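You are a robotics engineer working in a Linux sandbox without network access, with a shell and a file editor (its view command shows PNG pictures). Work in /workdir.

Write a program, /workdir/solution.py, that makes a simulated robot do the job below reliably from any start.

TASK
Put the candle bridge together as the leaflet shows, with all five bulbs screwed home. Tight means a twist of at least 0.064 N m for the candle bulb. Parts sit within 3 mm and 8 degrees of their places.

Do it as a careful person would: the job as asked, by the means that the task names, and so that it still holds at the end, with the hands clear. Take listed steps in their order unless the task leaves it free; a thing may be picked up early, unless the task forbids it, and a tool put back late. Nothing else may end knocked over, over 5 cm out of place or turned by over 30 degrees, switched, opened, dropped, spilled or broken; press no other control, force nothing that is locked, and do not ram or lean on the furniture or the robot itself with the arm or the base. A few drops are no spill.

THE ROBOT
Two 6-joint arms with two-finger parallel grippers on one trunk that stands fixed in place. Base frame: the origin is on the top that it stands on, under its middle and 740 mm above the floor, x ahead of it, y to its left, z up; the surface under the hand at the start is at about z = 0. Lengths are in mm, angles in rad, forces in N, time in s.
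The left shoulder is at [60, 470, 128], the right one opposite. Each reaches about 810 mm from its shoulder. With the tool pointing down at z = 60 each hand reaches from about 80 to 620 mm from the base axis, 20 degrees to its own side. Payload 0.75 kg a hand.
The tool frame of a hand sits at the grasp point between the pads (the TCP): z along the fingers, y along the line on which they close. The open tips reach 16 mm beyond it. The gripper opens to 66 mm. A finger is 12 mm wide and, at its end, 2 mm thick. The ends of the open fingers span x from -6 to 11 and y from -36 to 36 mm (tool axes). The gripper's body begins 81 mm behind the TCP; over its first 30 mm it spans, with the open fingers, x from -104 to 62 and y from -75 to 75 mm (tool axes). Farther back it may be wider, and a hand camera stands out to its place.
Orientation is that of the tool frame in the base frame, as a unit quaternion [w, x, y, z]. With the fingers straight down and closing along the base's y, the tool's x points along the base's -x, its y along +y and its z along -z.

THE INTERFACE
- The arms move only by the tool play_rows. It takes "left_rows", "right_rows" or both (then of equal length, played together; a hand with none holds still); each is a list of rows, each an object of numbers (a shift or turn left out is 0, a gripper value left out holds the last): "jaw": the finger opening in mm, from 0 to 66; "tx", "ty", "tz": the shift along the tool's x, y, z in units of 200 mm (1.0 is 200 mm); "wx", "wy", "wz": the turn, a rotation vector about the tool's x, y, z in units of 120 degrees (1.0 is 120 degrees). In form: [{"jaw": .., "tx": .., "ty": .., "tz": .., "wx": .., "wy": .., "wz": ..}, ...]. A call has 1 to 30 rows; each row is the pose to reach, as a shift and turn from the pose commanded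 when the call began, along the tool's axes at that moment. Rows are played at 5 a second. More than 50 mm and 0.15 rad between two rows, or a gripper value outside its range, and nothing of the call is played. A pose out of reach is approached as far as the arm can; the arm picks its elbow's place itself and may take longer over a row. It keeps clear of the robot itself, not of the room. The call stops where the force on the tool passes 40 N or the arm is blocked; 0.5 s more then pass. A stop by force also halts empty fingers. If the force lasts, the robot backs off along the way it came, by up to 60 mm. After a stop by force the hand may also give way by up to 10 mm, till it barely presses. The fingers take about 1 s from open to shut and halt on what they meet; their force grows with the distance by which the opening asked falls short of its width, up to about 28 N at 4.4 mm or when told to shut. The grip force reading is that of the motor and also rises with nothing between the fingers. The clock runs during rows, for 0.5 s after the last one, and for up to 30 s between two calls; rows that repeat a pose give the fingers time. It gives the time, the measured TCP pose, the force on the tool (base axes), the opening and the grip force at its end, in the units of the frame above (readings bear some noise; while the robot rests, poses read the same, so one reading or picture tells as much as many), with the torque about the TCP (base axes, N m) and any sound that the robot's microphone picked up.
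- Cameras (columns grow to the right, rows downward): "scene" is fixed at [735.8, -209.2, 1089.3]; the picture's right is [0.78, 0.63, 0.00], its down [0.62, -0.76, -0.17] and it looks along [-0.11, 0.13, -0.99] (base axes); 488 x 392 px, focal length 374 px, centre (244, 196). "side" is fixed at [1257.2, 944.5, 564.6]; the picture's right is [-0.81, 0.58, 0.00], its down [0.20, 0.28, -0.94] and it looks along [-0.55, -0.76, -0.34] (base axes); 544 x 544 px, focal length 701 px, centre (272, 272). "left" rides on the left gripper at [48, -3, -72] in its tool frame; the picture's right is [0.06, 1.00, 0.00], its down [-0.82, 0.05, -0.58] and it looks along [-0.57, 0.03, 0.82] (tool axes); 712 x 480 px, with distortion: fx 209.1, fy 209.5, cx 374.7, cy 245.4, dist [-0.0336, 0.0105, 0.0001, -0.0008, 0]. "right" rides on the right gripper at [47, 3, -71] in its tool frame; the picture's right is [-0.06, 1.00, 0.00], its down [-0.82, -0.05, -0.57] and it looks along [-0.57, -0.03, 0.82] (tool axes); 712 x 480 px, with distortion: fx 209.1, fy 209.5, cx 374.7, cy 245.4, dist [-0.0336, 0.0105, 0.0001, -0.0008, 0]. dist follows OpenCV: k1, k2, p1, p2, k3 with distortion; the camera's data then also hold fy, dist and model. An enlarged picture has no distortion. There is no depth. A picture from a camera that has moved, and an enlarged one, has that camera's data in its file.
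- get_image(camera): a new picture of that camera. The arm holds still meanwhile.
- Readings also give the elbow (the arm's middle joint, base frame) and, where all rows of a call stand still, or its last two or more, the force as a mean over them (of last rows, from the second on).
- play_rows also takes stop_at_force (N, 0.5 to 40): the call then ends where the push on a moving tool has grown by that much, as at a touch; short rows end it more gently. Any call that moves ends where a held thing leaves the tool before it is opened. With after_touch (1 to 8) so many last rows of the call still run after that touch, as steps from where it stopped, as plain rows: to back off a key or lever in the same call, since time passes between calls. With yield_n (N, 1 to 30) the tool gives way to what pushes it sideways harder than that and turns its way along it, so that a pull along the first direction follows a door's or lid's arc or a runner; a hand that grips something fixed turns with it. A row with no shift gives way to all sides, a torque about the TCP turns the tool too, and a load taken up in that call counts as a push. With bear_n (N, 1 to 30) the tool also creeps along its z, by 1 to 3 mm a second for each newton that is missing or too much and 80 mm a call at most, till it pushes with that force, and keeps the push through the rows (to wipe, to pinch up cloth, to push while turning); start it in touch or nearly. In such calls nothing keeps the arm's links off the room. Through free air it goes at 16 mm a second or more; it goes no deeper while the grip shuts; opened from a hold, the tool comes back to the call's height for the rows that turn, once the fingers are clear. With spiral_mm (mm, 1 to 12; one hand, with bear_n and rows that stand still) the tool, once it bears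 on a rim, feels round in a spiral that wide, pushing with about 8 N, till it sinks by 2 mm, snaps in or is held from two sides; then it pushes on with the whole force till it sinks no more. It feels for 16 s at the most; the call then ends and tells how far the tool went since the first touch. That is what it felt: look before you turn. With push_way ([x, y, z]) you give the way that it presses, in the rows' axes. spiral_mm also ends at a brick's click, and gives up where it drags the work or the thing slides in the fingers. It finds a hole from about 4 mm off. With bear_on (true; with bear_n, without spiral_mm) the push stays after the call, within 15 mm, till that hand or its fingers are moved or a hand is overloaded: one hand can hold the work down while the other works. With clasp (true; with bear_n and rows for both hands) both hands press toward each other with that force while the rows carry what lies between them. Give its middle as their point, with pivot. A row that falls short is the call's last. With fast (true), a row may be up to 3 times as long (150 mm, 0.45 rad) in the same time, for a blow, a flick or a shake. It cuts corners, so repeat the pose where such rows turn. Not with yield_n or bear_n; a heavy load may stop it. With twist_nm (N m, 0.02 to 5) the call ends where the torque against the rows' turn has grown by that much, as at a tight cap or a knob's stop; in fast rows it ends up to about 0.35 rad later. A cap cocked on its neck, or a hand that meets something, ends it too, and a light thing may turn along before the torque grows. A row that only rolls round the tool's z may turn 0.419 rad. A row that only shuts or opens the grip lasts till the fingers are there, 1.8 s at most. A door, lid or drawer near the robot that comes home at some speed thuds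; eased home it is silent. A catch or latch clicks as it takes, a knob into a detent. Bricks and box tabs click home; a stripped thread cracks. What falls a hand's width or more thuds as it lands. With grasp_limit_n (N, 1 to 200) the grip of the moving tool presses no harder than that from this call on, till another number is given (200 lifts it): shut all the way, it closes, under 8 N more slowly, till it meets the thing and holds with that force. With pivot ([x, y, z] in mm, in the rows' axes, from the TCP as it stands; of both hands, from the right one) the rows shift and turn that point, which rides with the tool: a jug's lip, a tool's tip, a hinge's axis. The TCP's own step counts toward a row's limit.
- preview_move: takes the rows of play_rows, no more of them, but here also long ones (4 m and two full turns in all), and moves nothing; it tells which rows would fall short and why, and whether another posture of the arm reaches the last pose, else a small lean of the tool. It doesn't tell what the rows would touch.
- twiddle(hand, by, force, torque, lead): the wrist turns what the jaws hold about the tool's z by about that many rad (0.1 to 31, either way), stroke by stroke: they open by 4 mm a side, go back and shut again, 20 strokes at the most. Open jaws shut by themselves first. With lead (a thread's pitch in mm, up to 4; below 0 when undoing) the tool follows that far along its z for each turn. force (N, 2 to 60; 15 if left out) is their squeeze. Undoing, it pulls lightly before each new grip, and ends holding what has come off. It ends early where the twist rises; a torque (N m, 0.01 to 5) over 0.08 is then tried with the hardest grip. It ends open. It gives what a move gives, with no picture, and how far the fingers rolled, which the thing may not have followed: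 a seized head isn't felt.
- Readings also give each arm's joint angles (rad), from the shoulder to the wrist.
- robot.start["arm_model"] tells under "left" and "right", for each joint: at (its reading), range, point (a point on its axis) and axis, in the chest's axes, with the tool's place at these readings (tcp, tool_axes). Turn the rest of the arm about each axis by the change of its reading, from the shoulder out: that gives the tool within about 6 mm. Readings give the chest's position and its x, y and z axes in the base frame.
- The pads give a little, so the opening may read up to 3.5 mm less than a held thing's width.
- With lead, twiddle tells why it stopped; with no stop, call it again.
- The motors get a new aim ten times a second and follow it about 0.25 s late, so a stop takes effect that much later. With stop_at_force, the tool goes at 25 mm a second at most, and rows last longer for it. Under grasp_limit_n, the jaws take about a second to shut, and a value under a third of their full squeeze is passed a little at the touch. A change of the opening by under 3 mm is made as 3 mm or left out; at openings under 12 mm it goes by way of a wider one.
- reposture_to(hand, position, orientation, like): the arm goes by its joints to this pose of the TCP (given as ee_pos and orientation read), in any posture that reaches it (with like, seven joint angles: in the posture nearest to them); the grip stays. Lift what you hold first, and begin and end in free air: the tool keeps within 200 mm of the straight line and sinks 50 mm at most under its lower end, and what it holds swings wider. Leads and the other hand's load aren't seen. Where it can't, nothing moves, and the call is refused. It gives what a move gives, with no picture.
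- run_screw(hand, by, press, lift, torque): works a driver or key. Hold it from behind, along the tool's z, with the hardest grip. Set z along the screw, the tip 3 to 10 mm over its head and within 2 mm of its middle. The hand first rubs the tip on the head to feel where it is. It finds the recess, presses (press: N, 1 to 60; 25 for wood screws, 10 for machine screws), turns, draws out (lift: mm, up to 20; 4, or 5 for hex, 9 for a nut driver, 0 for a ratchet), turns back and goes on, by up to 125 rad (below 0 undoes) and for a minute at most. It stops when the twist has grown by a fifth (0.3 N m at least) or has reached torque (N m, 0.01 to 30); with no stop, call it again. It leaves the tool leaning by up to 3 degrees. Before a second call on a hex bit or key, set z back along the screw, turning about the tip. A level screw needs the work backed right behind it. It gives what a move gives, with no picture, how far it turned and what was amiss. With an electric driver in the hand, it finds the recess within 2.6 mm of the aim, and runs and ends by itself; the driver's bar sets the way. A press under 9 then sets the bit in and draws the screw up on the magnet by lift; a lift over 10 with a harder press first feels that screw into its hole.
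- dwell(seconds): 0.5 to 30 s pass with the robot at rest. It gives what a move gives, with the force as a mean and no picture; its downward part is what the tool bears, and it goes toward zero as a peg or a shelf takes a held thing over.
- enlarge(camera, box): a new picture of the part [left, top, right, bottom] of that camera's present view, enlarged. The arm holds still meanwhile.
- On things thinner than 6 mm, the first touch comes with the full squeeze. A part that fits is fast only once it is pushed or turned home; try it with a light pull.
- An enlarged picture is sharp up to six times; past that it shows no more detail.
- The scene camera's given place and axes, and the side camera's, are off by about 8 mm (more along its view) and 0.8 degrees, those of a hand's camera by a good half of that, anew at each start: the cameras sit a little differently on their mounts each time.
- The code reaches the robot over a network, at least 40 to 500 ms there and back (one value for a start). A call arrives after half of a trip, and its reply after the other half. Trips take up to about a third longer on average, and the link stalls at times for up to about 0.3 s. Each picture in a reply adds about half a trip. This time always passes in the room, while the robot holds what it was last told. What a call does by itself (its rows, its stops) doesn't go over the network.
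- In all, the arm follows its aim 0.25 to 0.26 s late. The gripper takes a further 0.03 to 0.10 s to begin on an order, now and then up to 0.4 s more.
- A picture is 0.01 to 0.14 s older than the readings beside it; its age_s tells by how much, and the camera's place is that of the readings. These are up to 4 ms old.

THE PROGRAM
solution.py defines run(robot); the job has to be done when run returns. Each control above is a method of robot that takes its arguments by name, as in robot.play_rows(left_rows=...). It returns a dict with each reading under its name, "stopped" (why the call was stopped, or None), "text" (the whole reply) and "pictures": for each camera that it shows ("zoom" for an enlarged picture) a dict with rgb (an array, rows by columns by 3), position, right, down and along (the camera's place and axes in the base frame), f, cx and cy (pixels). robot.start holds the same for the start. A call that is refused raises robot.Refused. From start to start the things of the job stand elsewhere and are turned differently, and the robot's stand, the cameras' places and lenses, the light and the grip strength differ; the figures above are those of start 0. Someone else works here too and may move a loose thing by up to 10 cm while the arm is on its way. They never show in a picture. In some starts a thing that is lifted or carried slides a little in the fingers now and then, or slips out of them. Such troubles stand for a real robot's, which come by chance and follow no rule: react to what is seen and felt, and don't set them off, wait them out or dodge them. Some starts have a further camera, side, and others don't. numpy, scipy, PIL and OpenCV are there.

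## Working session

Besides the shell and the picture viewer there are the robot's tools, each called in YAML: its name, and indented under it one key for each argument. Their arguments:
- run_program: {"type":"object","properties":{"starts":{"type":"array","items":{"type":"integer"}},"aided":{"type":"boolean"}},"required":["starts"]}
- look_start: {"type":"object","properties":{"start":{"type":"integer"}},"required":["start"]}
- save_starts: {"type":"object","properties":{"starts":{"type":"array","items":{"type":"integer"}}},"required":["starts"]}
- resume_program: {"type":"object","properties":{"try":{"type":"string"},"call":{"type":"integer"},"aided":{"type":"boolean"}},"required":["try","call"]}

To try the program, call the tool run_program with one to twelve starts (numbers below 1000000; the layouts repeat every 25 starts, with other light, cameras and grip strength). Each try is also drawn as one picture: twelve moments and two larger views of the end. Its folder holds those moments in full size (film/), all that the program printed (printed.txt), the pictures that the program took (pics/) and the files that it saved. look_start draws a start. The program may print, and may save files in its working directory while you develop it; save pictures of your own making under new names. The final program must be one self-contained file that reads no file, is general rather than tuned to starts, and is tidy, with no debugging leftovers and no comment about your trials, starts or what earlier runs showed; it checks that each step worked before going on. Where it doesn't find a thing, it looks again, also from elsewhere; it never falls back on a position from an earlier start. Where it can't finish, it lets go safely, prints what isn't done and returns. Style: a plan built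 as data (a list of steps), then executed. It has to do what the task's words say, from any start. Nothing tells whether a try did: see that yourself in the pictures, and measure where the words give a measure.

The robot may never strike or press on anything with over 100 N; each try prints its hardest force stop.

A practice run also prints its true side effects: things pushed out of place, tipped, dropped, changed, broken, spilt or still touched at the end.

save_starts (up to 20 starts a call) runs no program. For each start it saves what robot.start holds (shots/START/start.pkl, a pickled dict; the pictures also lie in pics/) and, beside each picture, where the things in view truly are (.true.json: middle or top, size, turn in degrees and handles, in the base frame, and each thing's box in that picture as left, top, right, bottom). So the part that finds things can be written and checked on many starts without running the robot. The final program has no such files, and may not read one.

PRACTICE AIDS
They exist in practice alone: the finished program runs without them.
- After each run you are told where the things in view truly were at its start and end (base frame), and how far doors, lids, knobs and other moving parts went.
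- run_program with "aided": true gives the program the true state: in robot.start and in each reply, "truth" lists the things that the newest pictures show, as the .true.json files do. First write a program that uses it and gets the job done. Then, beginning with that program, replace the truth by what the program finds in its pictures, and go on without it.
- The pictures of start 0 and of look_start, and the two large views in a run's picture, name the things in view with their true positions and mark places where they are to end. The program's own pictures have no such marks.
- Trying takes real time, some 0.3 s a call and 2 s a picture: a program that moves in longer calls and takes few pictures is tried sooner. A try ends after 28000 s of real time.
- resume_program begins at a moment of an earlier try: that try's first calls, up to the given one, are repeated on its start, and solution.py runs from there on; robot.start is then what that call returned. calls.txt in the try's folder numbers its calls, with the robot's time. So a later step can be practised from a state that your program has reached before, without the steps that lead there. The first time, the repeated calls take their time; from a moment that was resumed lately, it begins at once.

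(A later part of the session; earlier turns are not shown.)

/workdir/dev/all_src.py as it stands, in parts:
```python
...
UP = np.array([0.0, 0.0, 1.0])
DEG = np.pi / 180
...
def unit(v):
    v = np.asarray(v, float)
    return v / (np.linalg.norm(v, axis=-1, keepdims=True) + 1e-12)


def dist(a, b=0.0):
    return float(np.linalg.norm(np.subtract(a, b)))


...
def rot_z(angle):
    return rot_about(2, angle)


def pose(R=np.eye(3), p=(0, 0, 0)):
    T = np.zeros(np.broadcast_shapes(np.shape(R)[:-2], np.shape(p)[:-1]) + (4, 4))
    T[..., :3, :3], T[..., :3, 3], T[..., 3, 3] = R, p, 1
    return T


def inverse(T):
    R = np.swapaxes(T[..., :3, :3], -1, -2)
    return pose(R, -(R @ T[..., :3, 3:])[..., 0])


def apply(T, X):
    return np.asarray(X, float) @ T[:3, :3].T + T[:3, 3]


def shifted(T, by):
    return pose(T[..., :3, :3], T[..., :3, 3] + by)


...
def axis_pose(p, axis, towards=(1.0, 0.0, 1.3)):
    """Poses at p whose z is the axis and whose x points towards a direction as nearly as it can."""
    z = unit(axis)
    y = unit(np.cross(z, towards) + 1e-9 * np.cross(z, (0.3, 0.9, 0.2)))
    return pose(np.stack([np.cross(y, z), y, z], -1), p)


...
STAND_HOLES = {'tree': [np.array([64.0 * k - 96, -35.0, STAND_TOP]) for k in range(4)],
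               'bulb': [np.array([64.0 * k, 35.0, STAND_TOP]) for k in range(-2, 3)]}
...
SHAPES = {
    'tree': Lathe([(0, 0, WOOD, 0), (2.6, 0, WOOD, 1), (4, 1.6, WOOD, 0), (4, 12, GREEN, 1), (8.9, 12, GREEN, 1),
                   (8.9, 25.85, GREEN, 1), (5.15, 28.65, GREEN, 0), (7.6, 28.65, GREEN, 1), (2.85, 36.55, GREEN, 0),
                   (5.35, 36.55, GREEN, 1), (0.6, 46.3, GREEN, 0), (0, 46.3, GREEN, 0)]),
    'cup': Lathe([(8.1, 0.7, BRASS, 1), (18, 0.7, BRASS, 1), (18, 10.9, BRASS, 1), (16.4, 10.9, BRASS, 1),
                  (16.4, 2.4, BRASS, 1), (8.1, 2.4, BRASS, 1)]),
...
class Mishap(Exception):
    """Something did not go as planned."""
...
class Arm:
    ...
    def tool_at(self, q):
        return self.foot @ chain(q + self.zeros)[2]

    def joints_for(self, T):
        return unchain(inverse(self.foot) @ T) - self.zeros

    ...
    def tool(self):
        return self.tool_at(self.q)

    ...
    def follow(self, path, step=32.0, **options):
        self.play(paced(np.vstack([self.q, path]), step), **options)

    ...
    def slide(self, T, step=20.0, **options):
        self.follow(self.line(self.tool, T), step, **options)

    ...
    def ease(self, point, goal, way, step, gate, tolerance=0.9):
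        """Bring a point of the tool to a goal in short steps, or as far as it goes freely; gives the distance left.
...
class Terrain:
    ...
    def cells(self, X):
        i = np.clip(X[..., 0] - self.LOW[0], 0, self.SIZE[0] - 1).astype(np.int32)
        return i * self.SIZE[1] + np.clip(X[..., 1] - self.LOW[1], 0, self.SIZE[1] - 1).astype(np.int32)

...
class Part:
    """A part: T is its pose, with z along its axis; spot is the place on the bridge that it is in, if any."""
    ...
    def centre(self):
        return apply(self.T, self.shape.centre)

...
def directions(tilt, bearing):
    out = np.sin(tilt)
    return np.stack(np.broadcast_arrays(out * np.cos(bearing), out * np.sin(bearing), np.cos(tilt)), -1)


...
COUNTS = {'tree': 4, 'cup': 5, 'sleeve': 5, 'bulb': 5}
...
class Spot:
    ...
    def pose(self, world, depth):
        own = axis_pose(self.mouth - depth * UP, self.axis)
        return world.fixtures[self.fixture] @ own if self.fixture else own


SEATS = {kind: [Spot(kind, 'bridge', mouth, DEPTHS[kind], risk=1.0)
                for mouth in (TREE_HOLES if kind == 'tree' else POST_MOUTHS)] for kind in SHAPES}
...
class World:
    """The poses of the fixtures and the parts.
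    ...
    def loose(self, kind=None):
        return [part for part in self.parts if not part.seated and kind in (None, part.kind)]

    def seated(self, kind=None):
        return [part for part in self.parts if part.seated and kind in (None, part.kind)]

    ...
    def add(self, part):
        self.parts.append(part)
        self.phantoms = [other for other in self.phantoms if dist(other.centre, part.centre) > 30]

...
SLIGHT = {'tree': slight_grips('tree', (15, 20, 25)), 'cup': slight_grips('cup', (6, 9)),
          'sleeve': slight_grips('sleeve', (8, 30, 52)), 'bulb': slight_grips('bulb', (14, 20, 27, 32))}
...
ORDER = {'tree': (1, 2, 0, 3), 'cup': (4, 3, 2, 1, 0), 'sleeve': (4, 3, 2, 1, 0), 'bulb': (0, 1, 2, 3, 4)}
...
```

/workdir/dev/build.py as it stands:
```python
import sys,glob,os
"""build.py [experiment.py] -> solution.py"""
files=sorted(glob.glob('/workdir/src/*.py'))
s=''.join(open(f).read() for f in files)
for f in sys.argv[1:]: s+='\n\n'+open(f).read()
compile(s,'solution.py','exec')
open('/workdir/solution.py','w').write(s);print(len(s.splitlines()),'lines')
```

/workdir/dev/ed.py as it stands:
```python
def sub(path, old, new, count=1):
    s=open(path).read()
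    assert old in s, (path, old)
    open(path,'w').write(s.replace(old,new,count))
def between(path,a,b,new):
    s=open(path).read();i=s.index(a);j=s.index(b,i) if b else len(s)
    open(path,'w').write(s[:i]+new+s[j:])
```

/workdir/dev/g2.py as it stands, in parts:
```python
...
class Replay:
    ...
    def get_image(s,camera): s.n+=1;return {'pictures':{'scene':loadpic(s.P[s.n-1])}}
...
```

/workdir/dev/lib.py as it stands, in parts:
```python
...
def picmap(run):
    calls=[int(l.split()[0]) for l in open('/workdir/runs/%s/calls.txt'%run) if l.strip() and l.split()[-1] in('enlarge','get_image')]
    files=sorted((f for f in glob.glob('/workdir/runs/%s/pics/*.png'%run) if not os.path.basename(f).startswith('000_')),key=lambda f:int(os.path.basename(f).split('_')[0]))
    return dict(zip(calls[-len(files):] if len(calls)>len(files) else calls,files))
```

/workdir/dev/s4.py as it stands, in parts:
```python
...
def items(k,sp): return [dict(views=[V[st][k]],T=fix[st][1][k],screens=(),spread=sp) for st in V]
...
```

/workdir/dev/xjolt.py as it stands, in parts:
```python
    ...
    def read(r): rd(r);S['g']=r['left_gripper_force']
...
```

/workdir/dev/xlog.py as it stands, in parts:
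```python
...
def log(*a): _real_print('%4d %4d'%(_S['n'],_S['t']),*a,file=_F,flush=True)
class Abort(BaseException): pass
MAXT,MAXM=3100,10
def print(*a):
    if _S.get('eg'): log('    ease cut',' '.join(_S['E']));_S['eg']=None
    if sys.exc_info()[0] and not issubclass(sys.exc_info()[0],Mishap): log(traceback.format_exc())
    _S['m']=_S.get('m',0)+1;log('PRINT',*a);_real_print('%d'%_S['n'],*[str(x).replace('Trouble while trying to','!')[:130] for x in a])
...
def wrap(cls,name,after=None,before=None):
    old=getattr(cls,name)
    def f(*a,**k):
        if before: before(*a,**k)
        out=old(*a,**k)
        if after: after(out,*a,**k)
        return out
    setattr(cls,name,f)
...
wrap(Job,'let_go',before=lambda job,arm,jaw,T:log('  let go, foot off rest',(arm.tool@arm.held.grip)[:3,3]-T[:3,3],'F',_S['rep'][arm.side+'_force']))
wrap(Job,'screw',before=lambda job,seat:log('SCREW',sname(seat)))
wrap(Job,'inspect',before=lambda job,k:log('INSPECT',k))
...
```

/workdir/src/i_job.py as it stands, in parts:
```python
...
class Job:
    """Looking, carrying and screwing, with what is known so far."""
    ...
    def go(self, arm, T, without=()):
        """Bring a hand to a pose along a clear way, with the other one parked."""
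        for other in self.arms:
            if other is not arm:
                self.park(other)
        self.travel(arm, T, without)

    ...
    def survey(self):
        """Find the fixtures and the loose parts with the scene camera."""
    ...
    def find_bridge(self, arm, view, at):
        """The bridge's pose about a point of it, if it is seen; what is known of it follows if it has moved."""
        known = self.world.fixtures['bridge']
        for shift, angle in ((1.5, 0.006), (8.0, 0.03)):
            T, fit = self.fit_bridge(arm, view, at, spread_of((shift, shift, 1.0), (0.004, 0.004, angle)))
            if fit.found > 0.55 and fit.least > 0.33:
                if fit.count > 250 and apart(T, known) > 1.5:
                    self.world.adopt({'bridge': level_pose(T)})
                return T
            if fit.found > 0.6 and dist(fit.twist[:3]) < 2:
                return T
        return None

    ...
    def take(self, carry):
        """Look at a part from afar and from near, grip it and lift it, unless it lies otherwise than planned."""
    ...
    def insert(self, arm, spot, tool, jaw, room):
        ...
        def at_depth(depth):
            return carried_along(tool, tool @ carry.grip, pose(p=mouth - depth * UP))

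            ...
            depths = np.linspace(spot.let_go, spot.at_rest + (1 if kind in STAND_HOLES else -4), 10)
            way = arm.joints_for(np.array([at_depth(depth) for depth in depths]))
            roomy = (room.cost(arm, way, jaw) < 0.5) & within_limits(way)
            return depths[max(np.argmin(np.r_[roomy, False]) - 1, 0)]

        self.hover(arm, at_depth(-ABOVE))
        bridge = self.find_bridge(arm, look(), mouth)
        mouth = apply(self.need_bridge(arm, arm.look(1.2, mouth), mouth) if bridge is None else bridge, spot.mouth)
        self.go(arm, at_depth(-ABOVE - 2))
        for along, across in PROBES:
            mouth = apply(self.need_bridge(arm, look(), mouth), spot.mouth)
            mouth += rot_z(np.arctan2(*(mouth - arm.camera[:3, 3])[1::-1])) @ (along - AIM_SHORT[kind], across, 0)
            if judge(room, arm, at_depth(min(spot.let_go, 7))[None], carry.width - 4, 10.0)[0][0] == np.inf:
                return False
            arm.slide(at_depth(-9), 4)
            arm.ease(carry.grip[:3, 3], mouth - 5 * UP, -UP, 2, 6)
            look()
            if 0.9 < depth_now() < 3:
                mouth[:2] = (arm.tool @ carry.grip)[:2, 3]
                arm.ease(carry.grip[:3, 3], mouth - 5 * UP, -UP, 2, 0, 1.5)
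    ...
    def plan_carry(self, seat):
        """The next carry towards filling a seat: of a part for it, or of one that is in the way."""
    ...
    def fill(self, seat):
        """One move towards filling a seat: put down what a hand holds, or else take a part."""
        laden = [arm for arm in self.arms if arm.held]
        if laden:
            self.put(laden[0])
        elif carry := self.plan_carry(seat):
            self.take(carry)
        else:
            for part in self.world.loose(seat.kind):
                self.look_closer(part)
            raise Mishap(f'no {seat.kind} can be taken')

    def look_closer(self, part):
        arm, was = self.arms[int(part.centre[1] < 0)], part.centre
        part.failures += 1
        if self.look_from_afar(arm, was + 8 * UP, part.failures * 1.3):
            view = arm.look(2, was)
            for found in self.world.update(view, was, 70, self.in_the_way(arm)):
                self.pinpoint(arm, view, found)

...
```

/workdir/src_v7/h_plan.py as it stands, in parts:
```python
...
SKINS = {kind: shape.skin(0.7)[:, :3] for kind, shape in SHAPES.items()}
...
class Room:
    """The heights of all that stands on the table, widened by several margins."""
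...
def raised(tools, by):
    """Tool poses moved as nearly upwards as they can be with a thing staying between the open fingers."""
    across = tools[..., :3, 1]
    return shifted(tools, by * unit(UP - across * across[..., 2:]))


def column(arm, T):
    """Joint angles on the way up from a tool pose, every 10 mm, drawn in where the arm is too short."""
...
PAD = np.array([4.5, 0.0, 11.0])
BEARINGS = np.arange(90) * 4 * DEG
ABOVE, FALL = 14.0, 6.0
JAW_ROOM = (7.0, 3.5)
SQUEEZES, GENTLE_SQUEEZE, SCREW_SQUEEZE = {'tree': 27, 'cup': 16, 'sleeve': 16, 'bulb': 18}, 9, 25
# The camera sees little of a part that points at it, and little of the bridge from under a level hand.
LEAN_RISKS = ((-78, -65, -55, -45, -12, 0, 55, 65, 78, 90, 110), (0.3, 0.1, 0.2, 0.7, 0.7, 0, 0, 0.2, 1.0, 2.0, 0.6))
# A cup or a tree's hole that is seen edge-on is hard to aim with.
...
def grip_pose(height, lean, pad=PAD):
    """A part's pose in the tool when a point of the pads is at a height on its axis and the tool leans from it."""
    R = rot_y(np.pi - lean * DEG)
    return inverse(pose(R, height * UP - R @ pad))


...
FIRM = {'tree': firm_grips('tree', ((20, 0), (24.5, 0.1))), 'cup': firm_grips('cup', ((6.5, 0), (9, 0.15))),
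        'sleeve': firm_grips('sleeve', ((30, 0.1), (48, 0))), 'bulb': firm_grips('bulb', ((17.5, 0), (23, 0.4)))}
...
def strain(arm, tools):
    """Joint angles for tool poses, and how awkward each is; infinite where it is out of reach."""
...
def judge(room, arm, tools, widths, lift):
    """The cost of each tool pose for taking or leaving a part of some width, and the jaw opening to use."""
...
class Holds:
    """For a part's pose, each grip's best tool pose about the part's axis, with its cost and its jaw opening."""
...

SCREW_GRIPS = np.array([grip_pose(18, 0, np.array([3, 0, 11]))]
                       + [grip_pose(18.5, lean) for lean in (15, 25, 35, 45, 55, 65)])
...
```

```bash
cd /workdir/src; cat > /tmp/e.py <<'EOF'
exec(open('../dev/ed.py').read())
sub('i_job.py',"if fit.found > 0.6 and dist(fit.twist[:3]) < 2:","if fit.found > 0.6 and dist(apply(T @ inverse(known), at), at) < 3:")
sub('h_plan.py',"(0.3, 0.1, 0.2, 0.7, 0.7, 0, 0, 0.2, 1.0, 2.0, 0.6))","(0.3, 0.1, 0.2, 0.7, 0.7, 0, 0, 0.2, 1.5, 3.5, 0.6))")
sub('h_plan.py',"""SQUEEZES, GENTLE_SQUEEZE, SCREW_SQUEEZE = {'tree': 27, 'cup': 16, 'sleeve': 16, 'bulb': 18}, 9, 25
""","""SQUEEZES = {'tree': 27, 'cup': 16, 'sleeve': 16, 'bulb': 18}
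# A part is held gently by its ends; a bulb is held lightly while its thread takes, so as not to jolt the bridge.
GENTLE_SQUEEZE, ENTRY_SQUEEZE, SCREW_SQUEEZE = 9, 7, 25
""")
sub('i_job.py',"""        self.go(arm, at_depth(-ABOVE - 2))
        for along""","""        self.go(arm, at_depth(-ABOVE - 2))
        if kind == 'bulb':
            arm.grip(0, ENTRY_SQUEEZE)
        for along""")
sub('h_plan.py',"""SCREW_GRIPS = ""","""SHOVE_GRIPS = np.array([grip_pose(0, sign * lean) for lean in (50, 70, 90, 110, 130) for sign in (1, -1)])
SHOVE_JAW = 5.0


def clear_shifts(world, room, part):
    \"\"\"Level shifts of a part that keep it clear of all else, and on the table.\"\"\"
    core = part.centre + 0.75 * (apply(part.T, SKINS[part.kind][::20]) - part.centre)
    for way in directions(np.pi / 2, BEARINGS[::3]):
        for length in range(5, 75, 5):
            X = core + length * way
            if (X[:, 2] <= room.maps[0].take(room.cells(X))).any() or X[:, 0].max() > world.fixtures['edge'][0, 3] - 30:
                break
            if length in (25, 45, 70):
                yield length * way


def best_shove(world, arms, part):
    \"\"\"The arm, the tool pose behind a low part and the shift that push it to where it is easiest to grip.\"\"\"
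    room, bare = Room(world), Room(world, [part])
    floor = float(world.terrain.least.take(room.cells(part.centre)))
    skin, shoves = apply(part.T, SKINS[part.kind]), []
    for shift in clear_shifts(world, bare, part) if part.centre[2] < floor + 19 else ():
        way = unit(shift)
        rear = skin[skin @ way < (skin @ way).min() + 5].mean(0)
        start = np.array([*(rear - 14 * way)[:2], floor + 9])
        tools = ((axis_pose(start, way, UP) @ pose(rot_z(BEARINGS[::2])))[:, None] @ inverse(SHOVE_GRIPS)).reshape(-1, 4, 4)
        for arm in arms:
            cost = judge(room, arm, tools, SHOVE_JAW - 2 * JAW_ROOM[1], 25.0)[0]
            for along in np.linspace(0, shift + 6 * way, 7)[1:]:
                k = np.nonzero(cost < np.inf)[0]
                q, there = strain(arm, shifted(tools[k], along))
                cost[k] = np.maximum(cost[k], there + bare.cost(arm, q, SHOVE_JAW))
            if cost.min() < np.inf:
                grip = min(Holds(bare, other, shifted(part.T, shift), FIRM[part.kind], 25.0).cost.min() for other in arms)
                rolls = 1 - abs(way @ part.axis)
                shoves.append((cost.min() + grip + rolls + dist(shift) / 100, arm, tools[cost.argmin()], shift))
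    best = min(shoves, key=lambda shove: shove[0], default=(np.inf,))
    return best[1:] if best[0] < np.inf else None


SCREW_GRIPS = """)
between('i_job.py',"""        else:
            for part in self.world.loose(seat.kind):
                self.look_closer(part)""","    def look_closer",'''        else:
            self.work_free(seat)

    def work_free(self, seat):
        """No part for a seat can be gripped: look closer at each, and if that is so, shove one to a better place."""
        for part in self.world.loose(seat.kind):
            self.look_closer(part)
        if self.plan_carry(seat):
            return
        for part in sorted(self.world.loose(seat.kind), key=lambda part: part.failures):
            if part.exact and (shove := best_shove(self.world, self.arms, part)):
                return self.shove(part, *shove)
        raise Mishap(f'no {seat.kind} can be taken')

    def shove(self, part, arm, tool, shift):
        """Lower the fingertips behind a part and push it along by a shift, or as far as it goes freely."""
        arm.jaw, start, way = SHOVE_JAW, apply(tool, PAD), unit(shift)
        self.go(arm, arm.tool_at(column(arm, tool)[4]))
        arm.slide(raised(tool, 22), 8)
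        part.exact = False
        if arm.ease(PAD, start, unit(start - apply(raised(tool, 22), PAD)), 5, 8, 1.2) < 3.5:
            left = arm.ease(PAD, start + shift + 6 * way, way, 5, dist(shift), 1.5)
            part.T = shifted(part.T, max(dist(shift) - left, 0) * way)
        arm.follow(column(arm, arm.tool)[1:4], 9)
        self.look_closer(part)

''')
EOF
python3 /tmp/e.py; cd ../dev; cat > n1.py <<'EOF'
from lib import *
from g2 import Replay
run='036_start316';d='../runs/'+run;P=picmap(run);ns=[int(l.split()[0]) for l in open(d+'/calls.txt') if 'get_image' in l]
r=Replay(P,ns[0]);r.start=pickle.load(open('../shots/16/start.pkl','rb'))
job=Job(r);job.parked=set(job.arms);job.survey();w=job.world
b=min(w.loose('bulb'),key=lambda p:dist(p.centre,(472,256,9)))
V=pickle.load(open(d+'/views.pkl','rb'));b.T=[v for v in V if v['n']==1301 and v['tag']=='pinpoint'][0]['pose']
w.parts=[b]
for k in SEATS:
    for s in SEATS[k][:4 if k=='bulb' else 5]:
        p=Part(k,s.pose(w,9.7 if k=='bulb' else s.at_rest));p.spot,p.seated=s,True;w.add(p)
pickle.dump((w.fixtures,b.T),open('w316.pkl','wb'))
t=time.time();c=job.plan_carry(SEATS['bulb'][4]);print(c and c.cost,time.time()-t,b.centre,b.axis)
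t=time.time();s=best_shove(w,job.arms,b);print(time.time()-t)
if s: print(s[0].side,s[1],s[2],s[0].joints_for(s[1]))
EOF
python3 n1.py
```

```text
10.532171432897602 1.916142225265503 [471.29 255.84   9.63] [-0.95 -0.31  0.01]
0.9705348014831543
left [[ -0.98   0.2   -0.07 439.52]
 [  0.21   0.92  -0.33 254.82]
 [ -0.    -0.34  -0.94  19.34]
 [  0.     0.     0.     1.  ]] [24.45 -5.2   0.  ] [-0.36  0.41  1.77 -0.43  0.95  0.1 ]
```

```bash
cd /workdir/dev; cat > xresume.py <<'EOF'
_run2=run
wrap(Job,'shove',before=lambda job,part,arm,tool,shift:log('SHOVE',part.kind,part.centre,part.axis,arm.side,apply(tool,PAD),tool[:3,2],shift))
_fa=World.find_aboard
def find_aboard(w,view):
    if not w.visited:
        for k in SEATS:
            for s in SEATS[k][:DONE[k]]:
                p=Part(k,s.pose(w,9.7 if k=='bulb' else s.at_rest));p.spot,p.seated,p.checked,p.tight=s,True,True,k=='bulb';w.add(p);w.visited.append(s)
        w.parts=[p for p in w.parts if p.seated or (len(w.seated(p.kind))<COUNTS[p.kind] and p.centre[2]<45)]
    _fa(w,view)
World.find_aboard=find_aboard
DONE=dict(tree=4,cup=5,sleeve=5,bulb=4)
for k in SLIGHT: SLIGHT[k].risks=SLIGHT[k].risks+np.inf
def run(robot):
    pics={s:robot.get_image(camera=s)['pictures'][s] for s in('left','right')}
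    r=robot.dwell(seconds=0.5)
    for s in('left','right'):
        w,x,y,z=r[s+'_orientation'];d=Rotation.from_quat([x,y,z,w]).inv().apply([0,0,1.0])/200
        if r[s+'_ee_pos'][2]<260: r=robot.play_rows(**{s+'_rows':[dict(tx=d[0]*h,ty=d[1]*h,tz=d[2]*h) for h in (20,40,60,80,80)]})
    pics={s:robot.get_image(camera=s)['pictures'][s] for s in('left','right')}
    robot.start=dict(r,pictures=pics)
    _run2(robot)
EOF
python3 - <<'EOF'
s=open('xlog.py').read()
print('shove' in s)
EOF
python3 build.py xlog.py xresume.py
```

```text
False
2713 lines
```

resume_program:
  try: "036_start316"
  call: 1279

```text
start 316: the program ran to its end; ended at 2419 s after 204 calls; force stops 0; side effects: none; picture: runs/043_start316/film.png
truly, at the start (base frame, mm): candle bridge middle [483.0, -6.0, 79.0], turned 96.0 degrees; drip cup middle [681.0, -314.0, 15.0], turned 163.0 degrees; candle sleeve middle [665.0, -391.0, 42.0], turned 125.0 degrees; drip cup middle [579.0, -300.0, 18.0], turned 90.0 degrees; candle sleeve middle [579.0, -375.0, 42.0], turned 90.0 degrees; drip cup middle [478.0, -363.0, 18.0], turned -5.0 degrees; candle sleeve middle [538.0, -379.0, 42.0], turned -166.0 degrees; drip cup middle [451.0, -300.0, 18.0], turned 90.0 degrees; candle sleeve middle [429.0, -388.0, 42.0], turned 60.0 degrees; drip cup middle [322.0, -289.0, 6.0], turned 132.0 degrees; candle sleeve middle [397.0, -317.0, 42.0], turned 79.0 degrees; wooden tree middle [586.0, 231.0, 24.0], turned 135.0 degrees; wooden tree middle [547.0, 290.0, 32.0], turned 90.0 degrees; wooden tree middle [483.0, 290.0, 32.0], turned 90.0 degrees; wooden tree middle [419.0, 290.0, 32.0], turned 90.0 degrees; candle bulb middle [685.0, 322.0, 28.0], turned 5.0 degrees
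truly, at the end (base frame, mm): candle bridge middle [481.0, -1.0, 79.0], turned 97.0 degrees; drip cup middle [481.0, -168.0, 51.0], turned -50.0 degrees; candle sleeve middle [441.0, 160.0, 78.0], turned 131.0 degrees; drip cup middle [442.0, 160.0, 51.0], turned 147.0 degrees; candle sleeve middle [462.0, -4.0, 126.0], turned 75.0 degrees; drip cup middle [470.0, -86.0, 75.0], turned 13.0 degrees; candle sleeve middle [451.0, 78.0, 102.0], turned 157.0 degrees; drip cup middle [451.0, 78.0, 75.0], turned -28.0 degrees; candle sleeve middle [470.0, -86.0, 102.0], turned 88.0 degrees; drip cup middle [461.0, -4.0, 99.0], turned -176.0 degrees; candle sleeve middle [481.0, -167.0, 78.0], turned 90.0 degrees; wooden tree middle [516.0, -39.0, 33.0], turned -161.0 degrees; wooden tree middle [527.0, -121.0, 33.0], turned 112.0 degrees; wooden tree middle [507.0, 44.0, 33.0], turned -124.0 degrees; wooden tree middle [497.0, 127.0, 33.0], turned -64.0 degrees; candle bulb middle [452.0, 78.0, 151.0], turned -48.0 degrees
49 ! put a bulb in place 5: no bulb can be taken
51 ! put a bulb in place 5: no bulb can be taken
54 ! put a bulb in place 5: no bulb can be taken
56 ! put a bulb in place 5: no bulb can be taken
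198 END cpu56 seated [4, 5, 5, 5] checked 19 tight 5
```

```bash
cd /workdir/dev; W=230 ./L 043_start316 | grep -v "check_seats\|settle\|before op\|grip 32\|grip 0 \|bulb_depth\| bridge n" | head -70
```

```text
 15 2036 aboard 18
 15 2036 SURVEY {'bridge': ([472.0, 18.0], 7.2), 'rack': ([505.0, -316.0], 1.0), 'stand': ([504.0, 344.0], -0.2), 'leaflet': ([272.0, 7.0], -4.8), 'edge': ([724.0, 0.0], 0.0)} [0, 0, 0, 1]
 30 2081 CAL left [-20.2 10.5 -2.6 72. 7.1 -37.8 0.2 -0.9 -8. -0. 4.8 -2.1 -9.7 14.2 -0.2 2.7 -4.9] [ 99.6 101.2 99.2]
 46 2130 CAL right [-11.1 6.8 -4.5 50.9 27.5 -33. 2.5 -0.8 -9.5 2.1 5. -1.8 -3.1 13.7 0.6 1. -2.1] [ 99. 101.2 100. ]
 49 2141 update [('bulb', [473, 256, 9], 90, 0.77)]
 49 2141 pinpoint bulb n50 f0.67 l0.45 [ 0.7 0.3 -2.1] 2.0 [473.8 256.4 7.1] tilt88
 49 2141 PRINT Trouble while trying to put a bulb in place 5: no bulb can be taken
 51 2151 update [('bulb', [473, 255, 9], 88, 0.64)]
 51 2151 pinpoint bulb n49 f0.64 l0.45 [-0.2 -0.1 -1.1] 1.2 [473.1 255.8 8.5] tilt87
 51 2151 PRINT Trouble while trying to put a bulb in place 5: no bulb can be taken
 54 2167 update [('bulb', [473, 255, 9], 87, 0.71)]
 54 2167 pinpoint bulb n64 f0.75 l0.56 [-1.2 -0.1 -3. ] 0.3 [472.1 255.3 6.8] tilt86
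 54 2167 PRINT Trouble while trying to put a bulb in place 5: no bulb can be taken
 56 2176 update [('bulb', [473, 255, 9], 90, 0.5)]
 56 2176 pinpoint bulb n50 f0.69 l0.43 [-0.4 0.4 1. ] 1.8 [473. 256. 10.2] tilt88
 56 2176 PRINT Trouble while trying to put a bulb in place 5: no bulb can be taken
 58 2185 update [('bulb', [472, 256, 10], 88, 0.8)]
 58 2185 pinpoint bulb n52 f0.76 l0.58 [-0.3 0.1 1. ] 1.4 [471.8 256.1 11.2] tilt87
 58 2185 SHOVE bulb [471.8 256.1 11.2] [-1. -0.3 0. ] left [434.1 249.1 9. ] [ 0. -0.3 -0.9] [70. 0. 0.]
 66 2200 ease 16.5/1.1/2/0 11.8/0.2/1/0 7.3/0.5/2/0 1.9/0.6/1/1 0.1/0.6/2/0 0.0/0.9/1/2 miss [-0.6 -0.6 0.2] F [-2.3, 1.4, 0.7]
 83 2218 ease 72.8/2.0/5/1 67.9/0.7/6/2 62.4/0.7/5/2 57.3/0.3/6/1 53.5/0.4/5/1 47.9/0.7/5/2 43.0/0.3/5/2 38.2/0.7/6/1 32.9/0.3/5/1 28.0/1.2/6/2 22.9/0.3/5/1 17.7/0.7/6/1 12.8/0.3/6/1 8.4/0.4/6/1 2.9/0.7/5/1 0.4/0.5/7/1 0.3/0.5/3/0
 86 2224 update [('bulb', [541, 254, 9], 90, 0.84)]
 86 2224 pinpoint bulb n51 f0.80 l0.59 [-0.1 -0.5 1. ] 3.1 [541. 253.7 10.2] tilt87
 86 2224 TAKE left bulb [541. 253.7 10.2] tilt87 h17/-65r7 jaw25 > bridge[-20 165] 4.6 cpu45
 88 2229 pinpoint bulb n62 f0.82 l0.71 [-0.4 -0. 0.4] 1.0 [540.6 253.7 10.6] tilt88
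 90 2231 pinpoint bulb n123 f0.85 l0.79 [-0.1 -0.1 -0.1] 0.9 [540.5 253.6 10.5] tilt89
 97 2239 ease 16.7/1.0/1/3 11.6/0.9/2/1 8.9/1.8/1/1 5.1/0.9/2/0 0.5/0.3/3/1 0.2/0.5/1/2 miss [-0.5 -0.2 0.2] F [-2.5, 0.2, 1.4]
 100 2243 check_grip bulb True n93/0.84 n93/0.84 [ 0.6 0.1 -0.5] 1.3
 100 2243 INSERT bulb bridge[-20 165] h19/-66 jaw32 q [-0.3 0.7 1.2 -1.1 1.7 -1. ]
 102 2248 check_grip bulb True n67/0.63 n67/0.63 n67/0.62 n59/0.58 n45/0.54 n91/0.51 n27/0.44 n67/0.51 [0. 0.1 0.1] 0.3
 105 2252 check_grip bulb True n68/0.70 n63/0.71 n61/0.70 n82/0.58 n53/0.45 n61/0.57 n27/0.46 n68/0.63 [-0.6 -0.7 -1.5] 1.3
 113 2262 ease 9.0/0.6/1/1 7.6/0.5/1/2 6.3/0.3/1/1 4.0/0.6/0/2 1.3/1.2/1/4 0.1/1.4/2/0 0.2/1.1/0/4 miss [0.8 0.7 0.2] F [-4.6, 1.3, -0.6]
 114 2262 check_grip bulb True n68/0.69 n65/0.65 n74/0.59 n71/0.56 n55/0.49 n62/0.61 n40/0.54 n68/0.53 [0.3 0.5 1.1] 1.4
 118 2267 ease 1.3/1.1/1/4 0.9/1.3/1/2 -0.3/1.0/1/1 -0.3/1.0/0/2 miss [ 0.7 0.7 -0.3] F [2.3, 0.0, 0.5]
 119 2267 check_grip bulb True n64/0.69 n68/0.48 n69/0.55 n70/0.60 n55/0.55 n58/0.67 n38/0.40 n71/0.51 [0.2 0. 0.3] 1.3
 119 2267 let go, foot off rest [2.1 1.7 0.3] F [2.3, 0.0, 0.5]
 122 2270 seats True [('sleeve', 165, 1)]
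 122 2270 INSPECT sleeve
 124 2275 seats True []
 124 2275 SCREW bridge[-20 165]
 124 2275 stroke left h18/0 from -239 arc 328
 126 2283 depth 3.04 [432.3 179.1 109. ]
 129 2285 depth 4.65 [431.8 179. 108.8]
 137 2303 turned 5.72 of 5.72 False off [ 0.4 -0.3 3.8]
 140 2314 depth 5.22 [432.1 179.2 108.8]
 148 2335 turned 5.72 of 5.72 False off [-0. 0.1 3.7]
 152 2347 depth 6.60 [432.3 179.1 109.3]
 160 2369 turned 5.72 of 5.72 False off [ 0.2 -0.1 -0.7]
 163 2380 depth 8.41 [432.1 179.2 109.1]
 168 2390 REPLY stopped in row 16 (left hand): the torque grew by the amount asked; the commanded pose is now the measured one []
 169 2391 turned 1.75 of 5.72 True off [-0.6 -1.1 1.1]
 172 2396 depth 9.00 [432.2 179.3 108.9]
 178 2403 REPLY stopped in row 3 (left hand): the torque grew by the amount asked; the commanded pose is now the measured one []
 179 2404 turned 0.18 of 5.35 True off [ 0.4 -1.4 1.9]
 182 2406 depth 10.70 [432.4 179.3 109. ]
 184 2409 seats True []
 198 2415 aboard 19
 198 2415 SURVEY {'bridge': ([473.0, 18.0], 7.4), 'rack': ([505.0, -316.0], 1.0), 'stand': ([504.0, 344.0], -0.2), 'leaflet': ([272.0, 7.0], -4.8), 'edge': ([724.0, 0.0], 0.0)} [0, 0, 0, 0]
 198 2415 PRINT END cpu56 seated [4, 5, 5, 5] checked 19 tight 5
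```

```bash
cd /workdir/dev; cat > n2.py <<'EOF'
from lib import *
run='043_start316';d='../runs/'+run
V=pickle.load(open(d+'/views.pkl','rb'));Ts=[v['pose'] for v in V if v['tag']=='pinpoint' and v['n']<60]
fx={k:pose(rot_z(a*DEG),(x,y,0)) for k,((x,y),a) in {'bridge': ([472.0, 18.0], 7.2), 'rack': ([505.0, -316.0], 1.0), 'stand': ([504.0, 344.0], -0.2), 'leaflet': ([272.0, 7.0], -4.8), 'edge': ([724.0, 0.0], 0.0)}.items()}
class R: start=pickle.load(open('../shots/16/start.pkl','rb'))
job=Job(R);w=job.world=World(fx)
for k in SEATS:
    for s in SEATS[k][:4 if k=='bulb' else 5]:
        p=Part(k,s.pose(w,9.7 if k=='bulb' else s.at_rest));p.spot,p.seated=s,True;w.add(p)
b=Part('bulb',Ts[0]);w.add(b)
for T in Ts:
    b.T=T;sh=list(clear_shifts(w,Room(w,[b]),b));s=best_shove(w,job.arms,b)
    print(b.centre,[np.int_(x[:2]).tolist() for x in sh],s and (s[1][:3,3],s[1][:3,2],s[2]))
EOF
python3 n2.py
```

```text
[473.84 256.44   7.07] [[25, 0], [45, 0], [70, 0], [24, 5], [-24, 5], [-25, 0], [-45, 0], [-70, 0], [-24, -5], [-44, -9], [-68, -14], [-22, -10], [24, -5]] None
[473.05 255.75   8.45] [[25, 0], [45, 0], [70, 0], [24, 5], [-24, 5], [-25, 0], [-45, 0], [-70, 0], [-24, -5], [-44, -9], [-68, -14], [-22, -10]] None
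[472.12 255.29   6.85] [] None
[472.99 256.05  10.21] [[25, 0], [45, 0], [70, 0], [24, 5], [-24, 5], [-25, 0], [-45, 0], [-70, 0], [-24, -5], [-44, -9], [-68, -14], [-22, -10], [24, -5]] None
[471.85 256.1   11.19] [[25, 0], [45, 0], [70, 0], [24, 5], [-24, 5], [-25, 0], [-45, 0], [-70, 0], [-24, -5], [-44, -9], [-68, -14], [-22, -10], [24, -5]] None
```

```bash
cd /workdir/dev; cat >> n2.py <<'EOF'
part=b;b.T=Ts[1];room,bare=Room(w),Room(w,[b]);arm=job.arms[0];skin=apply(part.T,SKINS['bulb'])
print(w.terrain.heights[435:500:6,228:290:2][:, :] if 0 else [(x,[int(y) for y in np.nonzero(w.terrain.heights[x,1000:1100]==0)[0][[0,-1]]+200]) for x in range(410,510,15)])
for shift in clear_shifts(w,bare,b):
    way=unit(shift);rear=skin[skin@way<(skin@way).min()+5].mean(0);start=np.array([*(rear-14*way)[:2],9])
    tools=((axis_pose(start,way,UP)@pose(rot_z(BEARINGS[::2])))[:,None]@inverse(SHOVE_GRIPS)).reshape(-1,4,4)
    cost=judge(room,arm,tools,SHOVE_JAW-7,25.0)[0];o=[(cost<np.inf).sum()]
    for along in np.linspace(0,shift+6*way,7)[1:]:
        k=np.nonzero(cost<np.inf)[0];q,there=strain(arm,shifted(tools[k],along));cost[k]=np.maximum(cost[k],there+bare.cost(arm,q,SHOVE_JAW));o.append((cost<np.inf).sum())
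    print(np.int_(shift),start,np.int_(o),Holds(bare,arm,shifted(part.T,shift),FIRM['bulb'],25.0).cost.min())
EOF
python3 n2.py | tail -14
```

```text
[471.85 256.1   11.19] [[25, 0], [45, 0], [70, 0], [24, 5], [-24, 5], [-25, 0], [-45, 0], [-70, 0], [-24, -5], [-44, -9], [-68, -14], [-22, -10], [24, -5]] None
[(410, [233, 273]), (425, [234, 273]), (440, [236, 273]), (455, [238, 273]), (470, [240, 273]), (485, [242, 273]), (500, [200, 272])]
[25  0  0] [435.46 248.39   9.  ] [8 7 7 6 6 6 5] inf
[45  0  0] [435.46 248.39   9.  ] [8 7 6 6 5 2 0] inf
[70  0  0] [435.46 248.39   9.  ] [8 7 6 3 0 0 0] inf
[24  5  0] [435.65 245.06   9.  ] [7 6 5 5 5 5 5] inf
[-24   5   0] [511.61 259.96   9.  ] [15 14 13 12  8  4  1] inf
[-25   0   0] [511.9  263.35   9.  ] [12 11 10  9  9  8  8] inf
[-45   0   0] [511.9  263.35   9.  ] [12 10  9  8  8  6  3] inf
[-70   0   0] [511.9  263.35   9.  ] [12 10  8  8  3  1  0] inf
[-24  -5   0] [511.45 266.62   9.  ] [1 0 0 0 0 0 0] inf
[-44  -9   0] [511.45 266.62   9.  ] [1 0 0 0 0 0 0] inf
[-68 -14   0] [511.45 266.62   9.  ] [1 0 0 0 0 0 0] inf
[-22 -10   0] [510.38 269.87   9.  ] [0 0 0 0 0 0 0] inf
```

```bash
cd /workdir/src; cat > /tmp/e.py <<'EOF'
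exec(open('../dev/ed.py').read())
between('h_plan.py',"SHOVE_GRIPS = ","SCREW_GRIPS = ",'''SHOVE_GRIPS = np.array([grip_pose(0, sign * lean) for lean in (50, 70, 90, 110, 130) for sign in (1, -1)])
SHOVE_JAW = 5.0


def clear_shifts(world, room, arms, part):
    """Level shifts that keep a part clear of all else and on the table, each with how bad a place it leads to."""
    core = part.centre + 0.75 * (apply(part.T, SKINS[part.kind][::20]) - part.centre)
    around = np.vstack([r * directions(np.pi / 2, BEARINGS) for r in (25, 40, 55)])
    for way in directions(np.pi / 2, BEARINGS[::2]):
        for shift in np.arange(5, 75, 5)[:, None] * way:
            X = core + shift
            if (X[:, 2] <= room.maps[0].take(room.cells(X))).any() or X[:, 0].max() > world.fixtures['edge'][0, 3] - 30:
                break
            if round(dist(shift)) in (25, 45, 70):
                T = shifted(part.T, shift)
                grip = min(Holds(room, arm, T, FIRM[part.kind], 25.0).cost.min() for arm in arms)
                crowding = (room.maps[0].take(room.cells(part.centre + shift + around)) > part.centre[2]).mean()
                yield min(grip, 8) + 4 * crowding + 1 - abs(way @ part.axis), shift


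def shove_tool(room, bare, arm, start, shift):
    """The cost of the best tool pose for lowering the fingertips to a start and moving them by a shift, and the pose."""
    tools = (axis_pose(start, shift, UP) @ pose(rot_z(BEARINGS[::2])))[:, None] @ inverse(SHOVE_GRIPS)
    tools = tools.reshape(-1, 4, 4)
    cost = judge(room, arm, tools, SHOVE_JAW - 2 * JAW_ROOM[1], 25.0)[0]
    for along in np.linspace(0, shift, 7)[1:]:
        k = cost < np.inf
        q, there = strain(arm, shifted(tools[k], along))
        cost[k] = np.maximum(cost[k], there + bare.cost(arm, q, SHOVE_JAW))
    return cost.min(), tools[cost.argmin()]


def best_shove(world, arms, part):
    """The arm, the tool pose behind a low part and the shift that push it to where it is easier to grip."""
    room, bare = Room(world), Room(world, [part])
    floor = float(world.terrain.least.take(room.cells(part.centre)))
    skin, best = apply(part.T, SKINS[part.kind]), (np.inf, None)
    shifts = clear_shifts(world, bare, arms, part) if part.centre[2] < floor + 19 else ()
    for (badness, shift), aside, arm in itertools.product(sorted(shifts, key=lambda pair: pair[0]), (0, 3, -3), arms):
        if badness < best[0]:
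            way = unit(shift)
            rear = skin[skin @ way < (skin @ way).min() + 5].mean(0) - 14 * way + aside * np.cross(UP, way)
            cost, tool = shove_tool(room, bare, arm, np.r_[rear[:2], floor + 9], shift + 6 * way)
            best = min(best, (badness + cost + abs(aside) / 6, (arm, tool, shift)), key=lambda pair: pair[0])
    return best[1]


''')
EOF
python3 /tmp/e.py; cd ../dev; head -13 n2.py > n3.py; cat >> n3.py <<'EOF'
EOF
python3 - <<'EOF'
s=open('n2.py').read().split("for T in Ts:")[0]
s+='''for T in Ts:
    b.T=shifted(T,max(0,9-apply(T,b.shape.centre)[2])*UP);t=time.time();s=best_shove(w,job.arms,b)
    print(b.centre,s and (s[1][:3,3],s[1][:3,2],s[2]),round(time.time()-t,1))
'''
open('n2.py','w').write(s)
EOF
python3 n2.py
```

```text
[473.84 256.44   9.  ] (array([440.59, 254.58,  18.71]), array([ 0.  , -0.47, -0.88]), array([70.,  0.,  0.])) 3.2
[473.05 255.75   9.  ] (array([439.96, 255.15,  19.34]), array([ 0.  , -0.34, -0.94]), array([45.,  0.,  0.])) 2.8
[472.12 255.29   9.  ] (array([429.64, 248.09,  19.57]), array([ 0.04, -0.27, -0.96]), array([44.56,  6.26,  0.  ])) 3.0
[472.99 256.05  10.21] (array([437.04, 256.25,  20.62]), array([ 0.31, -0.24, -0.92]), array([24.76, -3.48,  0.  ])) 2.3
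[471.85 256.1   11.19] (array([435.67, 256.71,  20.62]), array([ 0.31, -0.24, -0.92]), array([24.76, -3.48,  0.  ])) 2.1
```

```bash
cd /workdir/dev; cat > n4.py <<'EOF'
from lib import *
import re,ast
rng=np.random.default_rng(int(sys.argv[1]));F=[]
for f in sorted(glob.glob('../runs/03[46]_*/log.txt')):
    l=next(l for l in open(f) if 'SURVEY' in l);d=ast.literal_eval(l[l.index('{'):l.index('}')+1])
    F.append((f[8:20],{k:pose(rot_z(a*DEG),(x,y,0)) for k,((x,y),a) in d.items()}))
class R: start=pickle.load(open('../shots/16/start.pkl','rb'))
job=Job(R);cases=[]
for it in range(int(sys.argv[2])):
    name,fx=F[rng.integers(len(F))];w=job.world=World(dict(fx));kind=list(ORDER)[rng.integers(4)]
    for k in ORDER:
        for j in ORDER[k][:len(ORDER[k])-(k==kind)]:
            s=SEATS[k][j];p=Part(k,s.pose(w,9.7 if k=='bulb' else s.at_rest));p.spot,p.seated=s,True;w.add(p)
        if k==kind: break
    seat=SEATS[kind][ORDER[kind][-1]];room=Room(w);sh=SHAPES[kind];side=1 if kind in STAND_HOLES else -1
    while True:
        c=np.array([rng.uniform(290,700),side*rng.uniform(60,480),0]);a=directions(np.pi/2,rng.uniform(0,7))
        T=axis_pose(c-sh.bottom*UP,UP) if kind=='cup' else axis_pose(c+sh.r*UP-a*sh.centre[2],a)
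        X=apply(T,SKINS[kind][::10])
        if (room.maps[0].take(room.cells(X))<=1).all(): break
    b=Part(kind,T);w.add(b);out=[]
    for n in range(4):
        c=job.plan_carry(seat)
        if c: out.append('carry%.0f'%c.cost);break
        s=best_shove(w,job.arms,b)
        if not s: out.append('STUCK');break
        out.append('shove%s'%np.int_(s[2][:2]));b.T=shifted(b.T,s[2])
    if len(out)>1 or out[0]=='STUCK': cases.append((name,fx,kind,T,out));pickle.dump(cases,open('n4_%s.pkl'%sys.argv[1],'wb'))
    print(it,name,kind,np.int_(apply(T,sh.centre)),T[:2,2],*out,flush=True)
EOF
nohup python3 n4.py 1 500 > n4.txt 2>&1 &
python3 - <<'EOF'
s=open('xlog.py').read()
s=s.replace("MAXT,MAXM=3100,10","MAXT,MAXM=3800,22").replace("wrap(Job,'screw',","wrap(Job,'shove',before=lambda job,part,arm,tool,shift:print('SHOVE',part.kind,part.centre,part.axis,arm.side,shift))\nwrap(Job,'screw',",1)
open('xlog.py','w').write(s)
s=open('xresume.py').read()
s='\n'.join(l for l in s.split('\n') if "wrap(Job,'shove'" not in l)
open('xresume.py','w').write(s)
EOF
python3 lint.py; python3 build.py xlog.py; cp -r ../src ../src_v8
```

```text
unused arg hides eye
unused arg outline eye
c/h_plan.py 386 121     """The cost of the best tool pose for lowering the fingertips to a start and moving them by a shift, and the pose."""
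2697 lines
```

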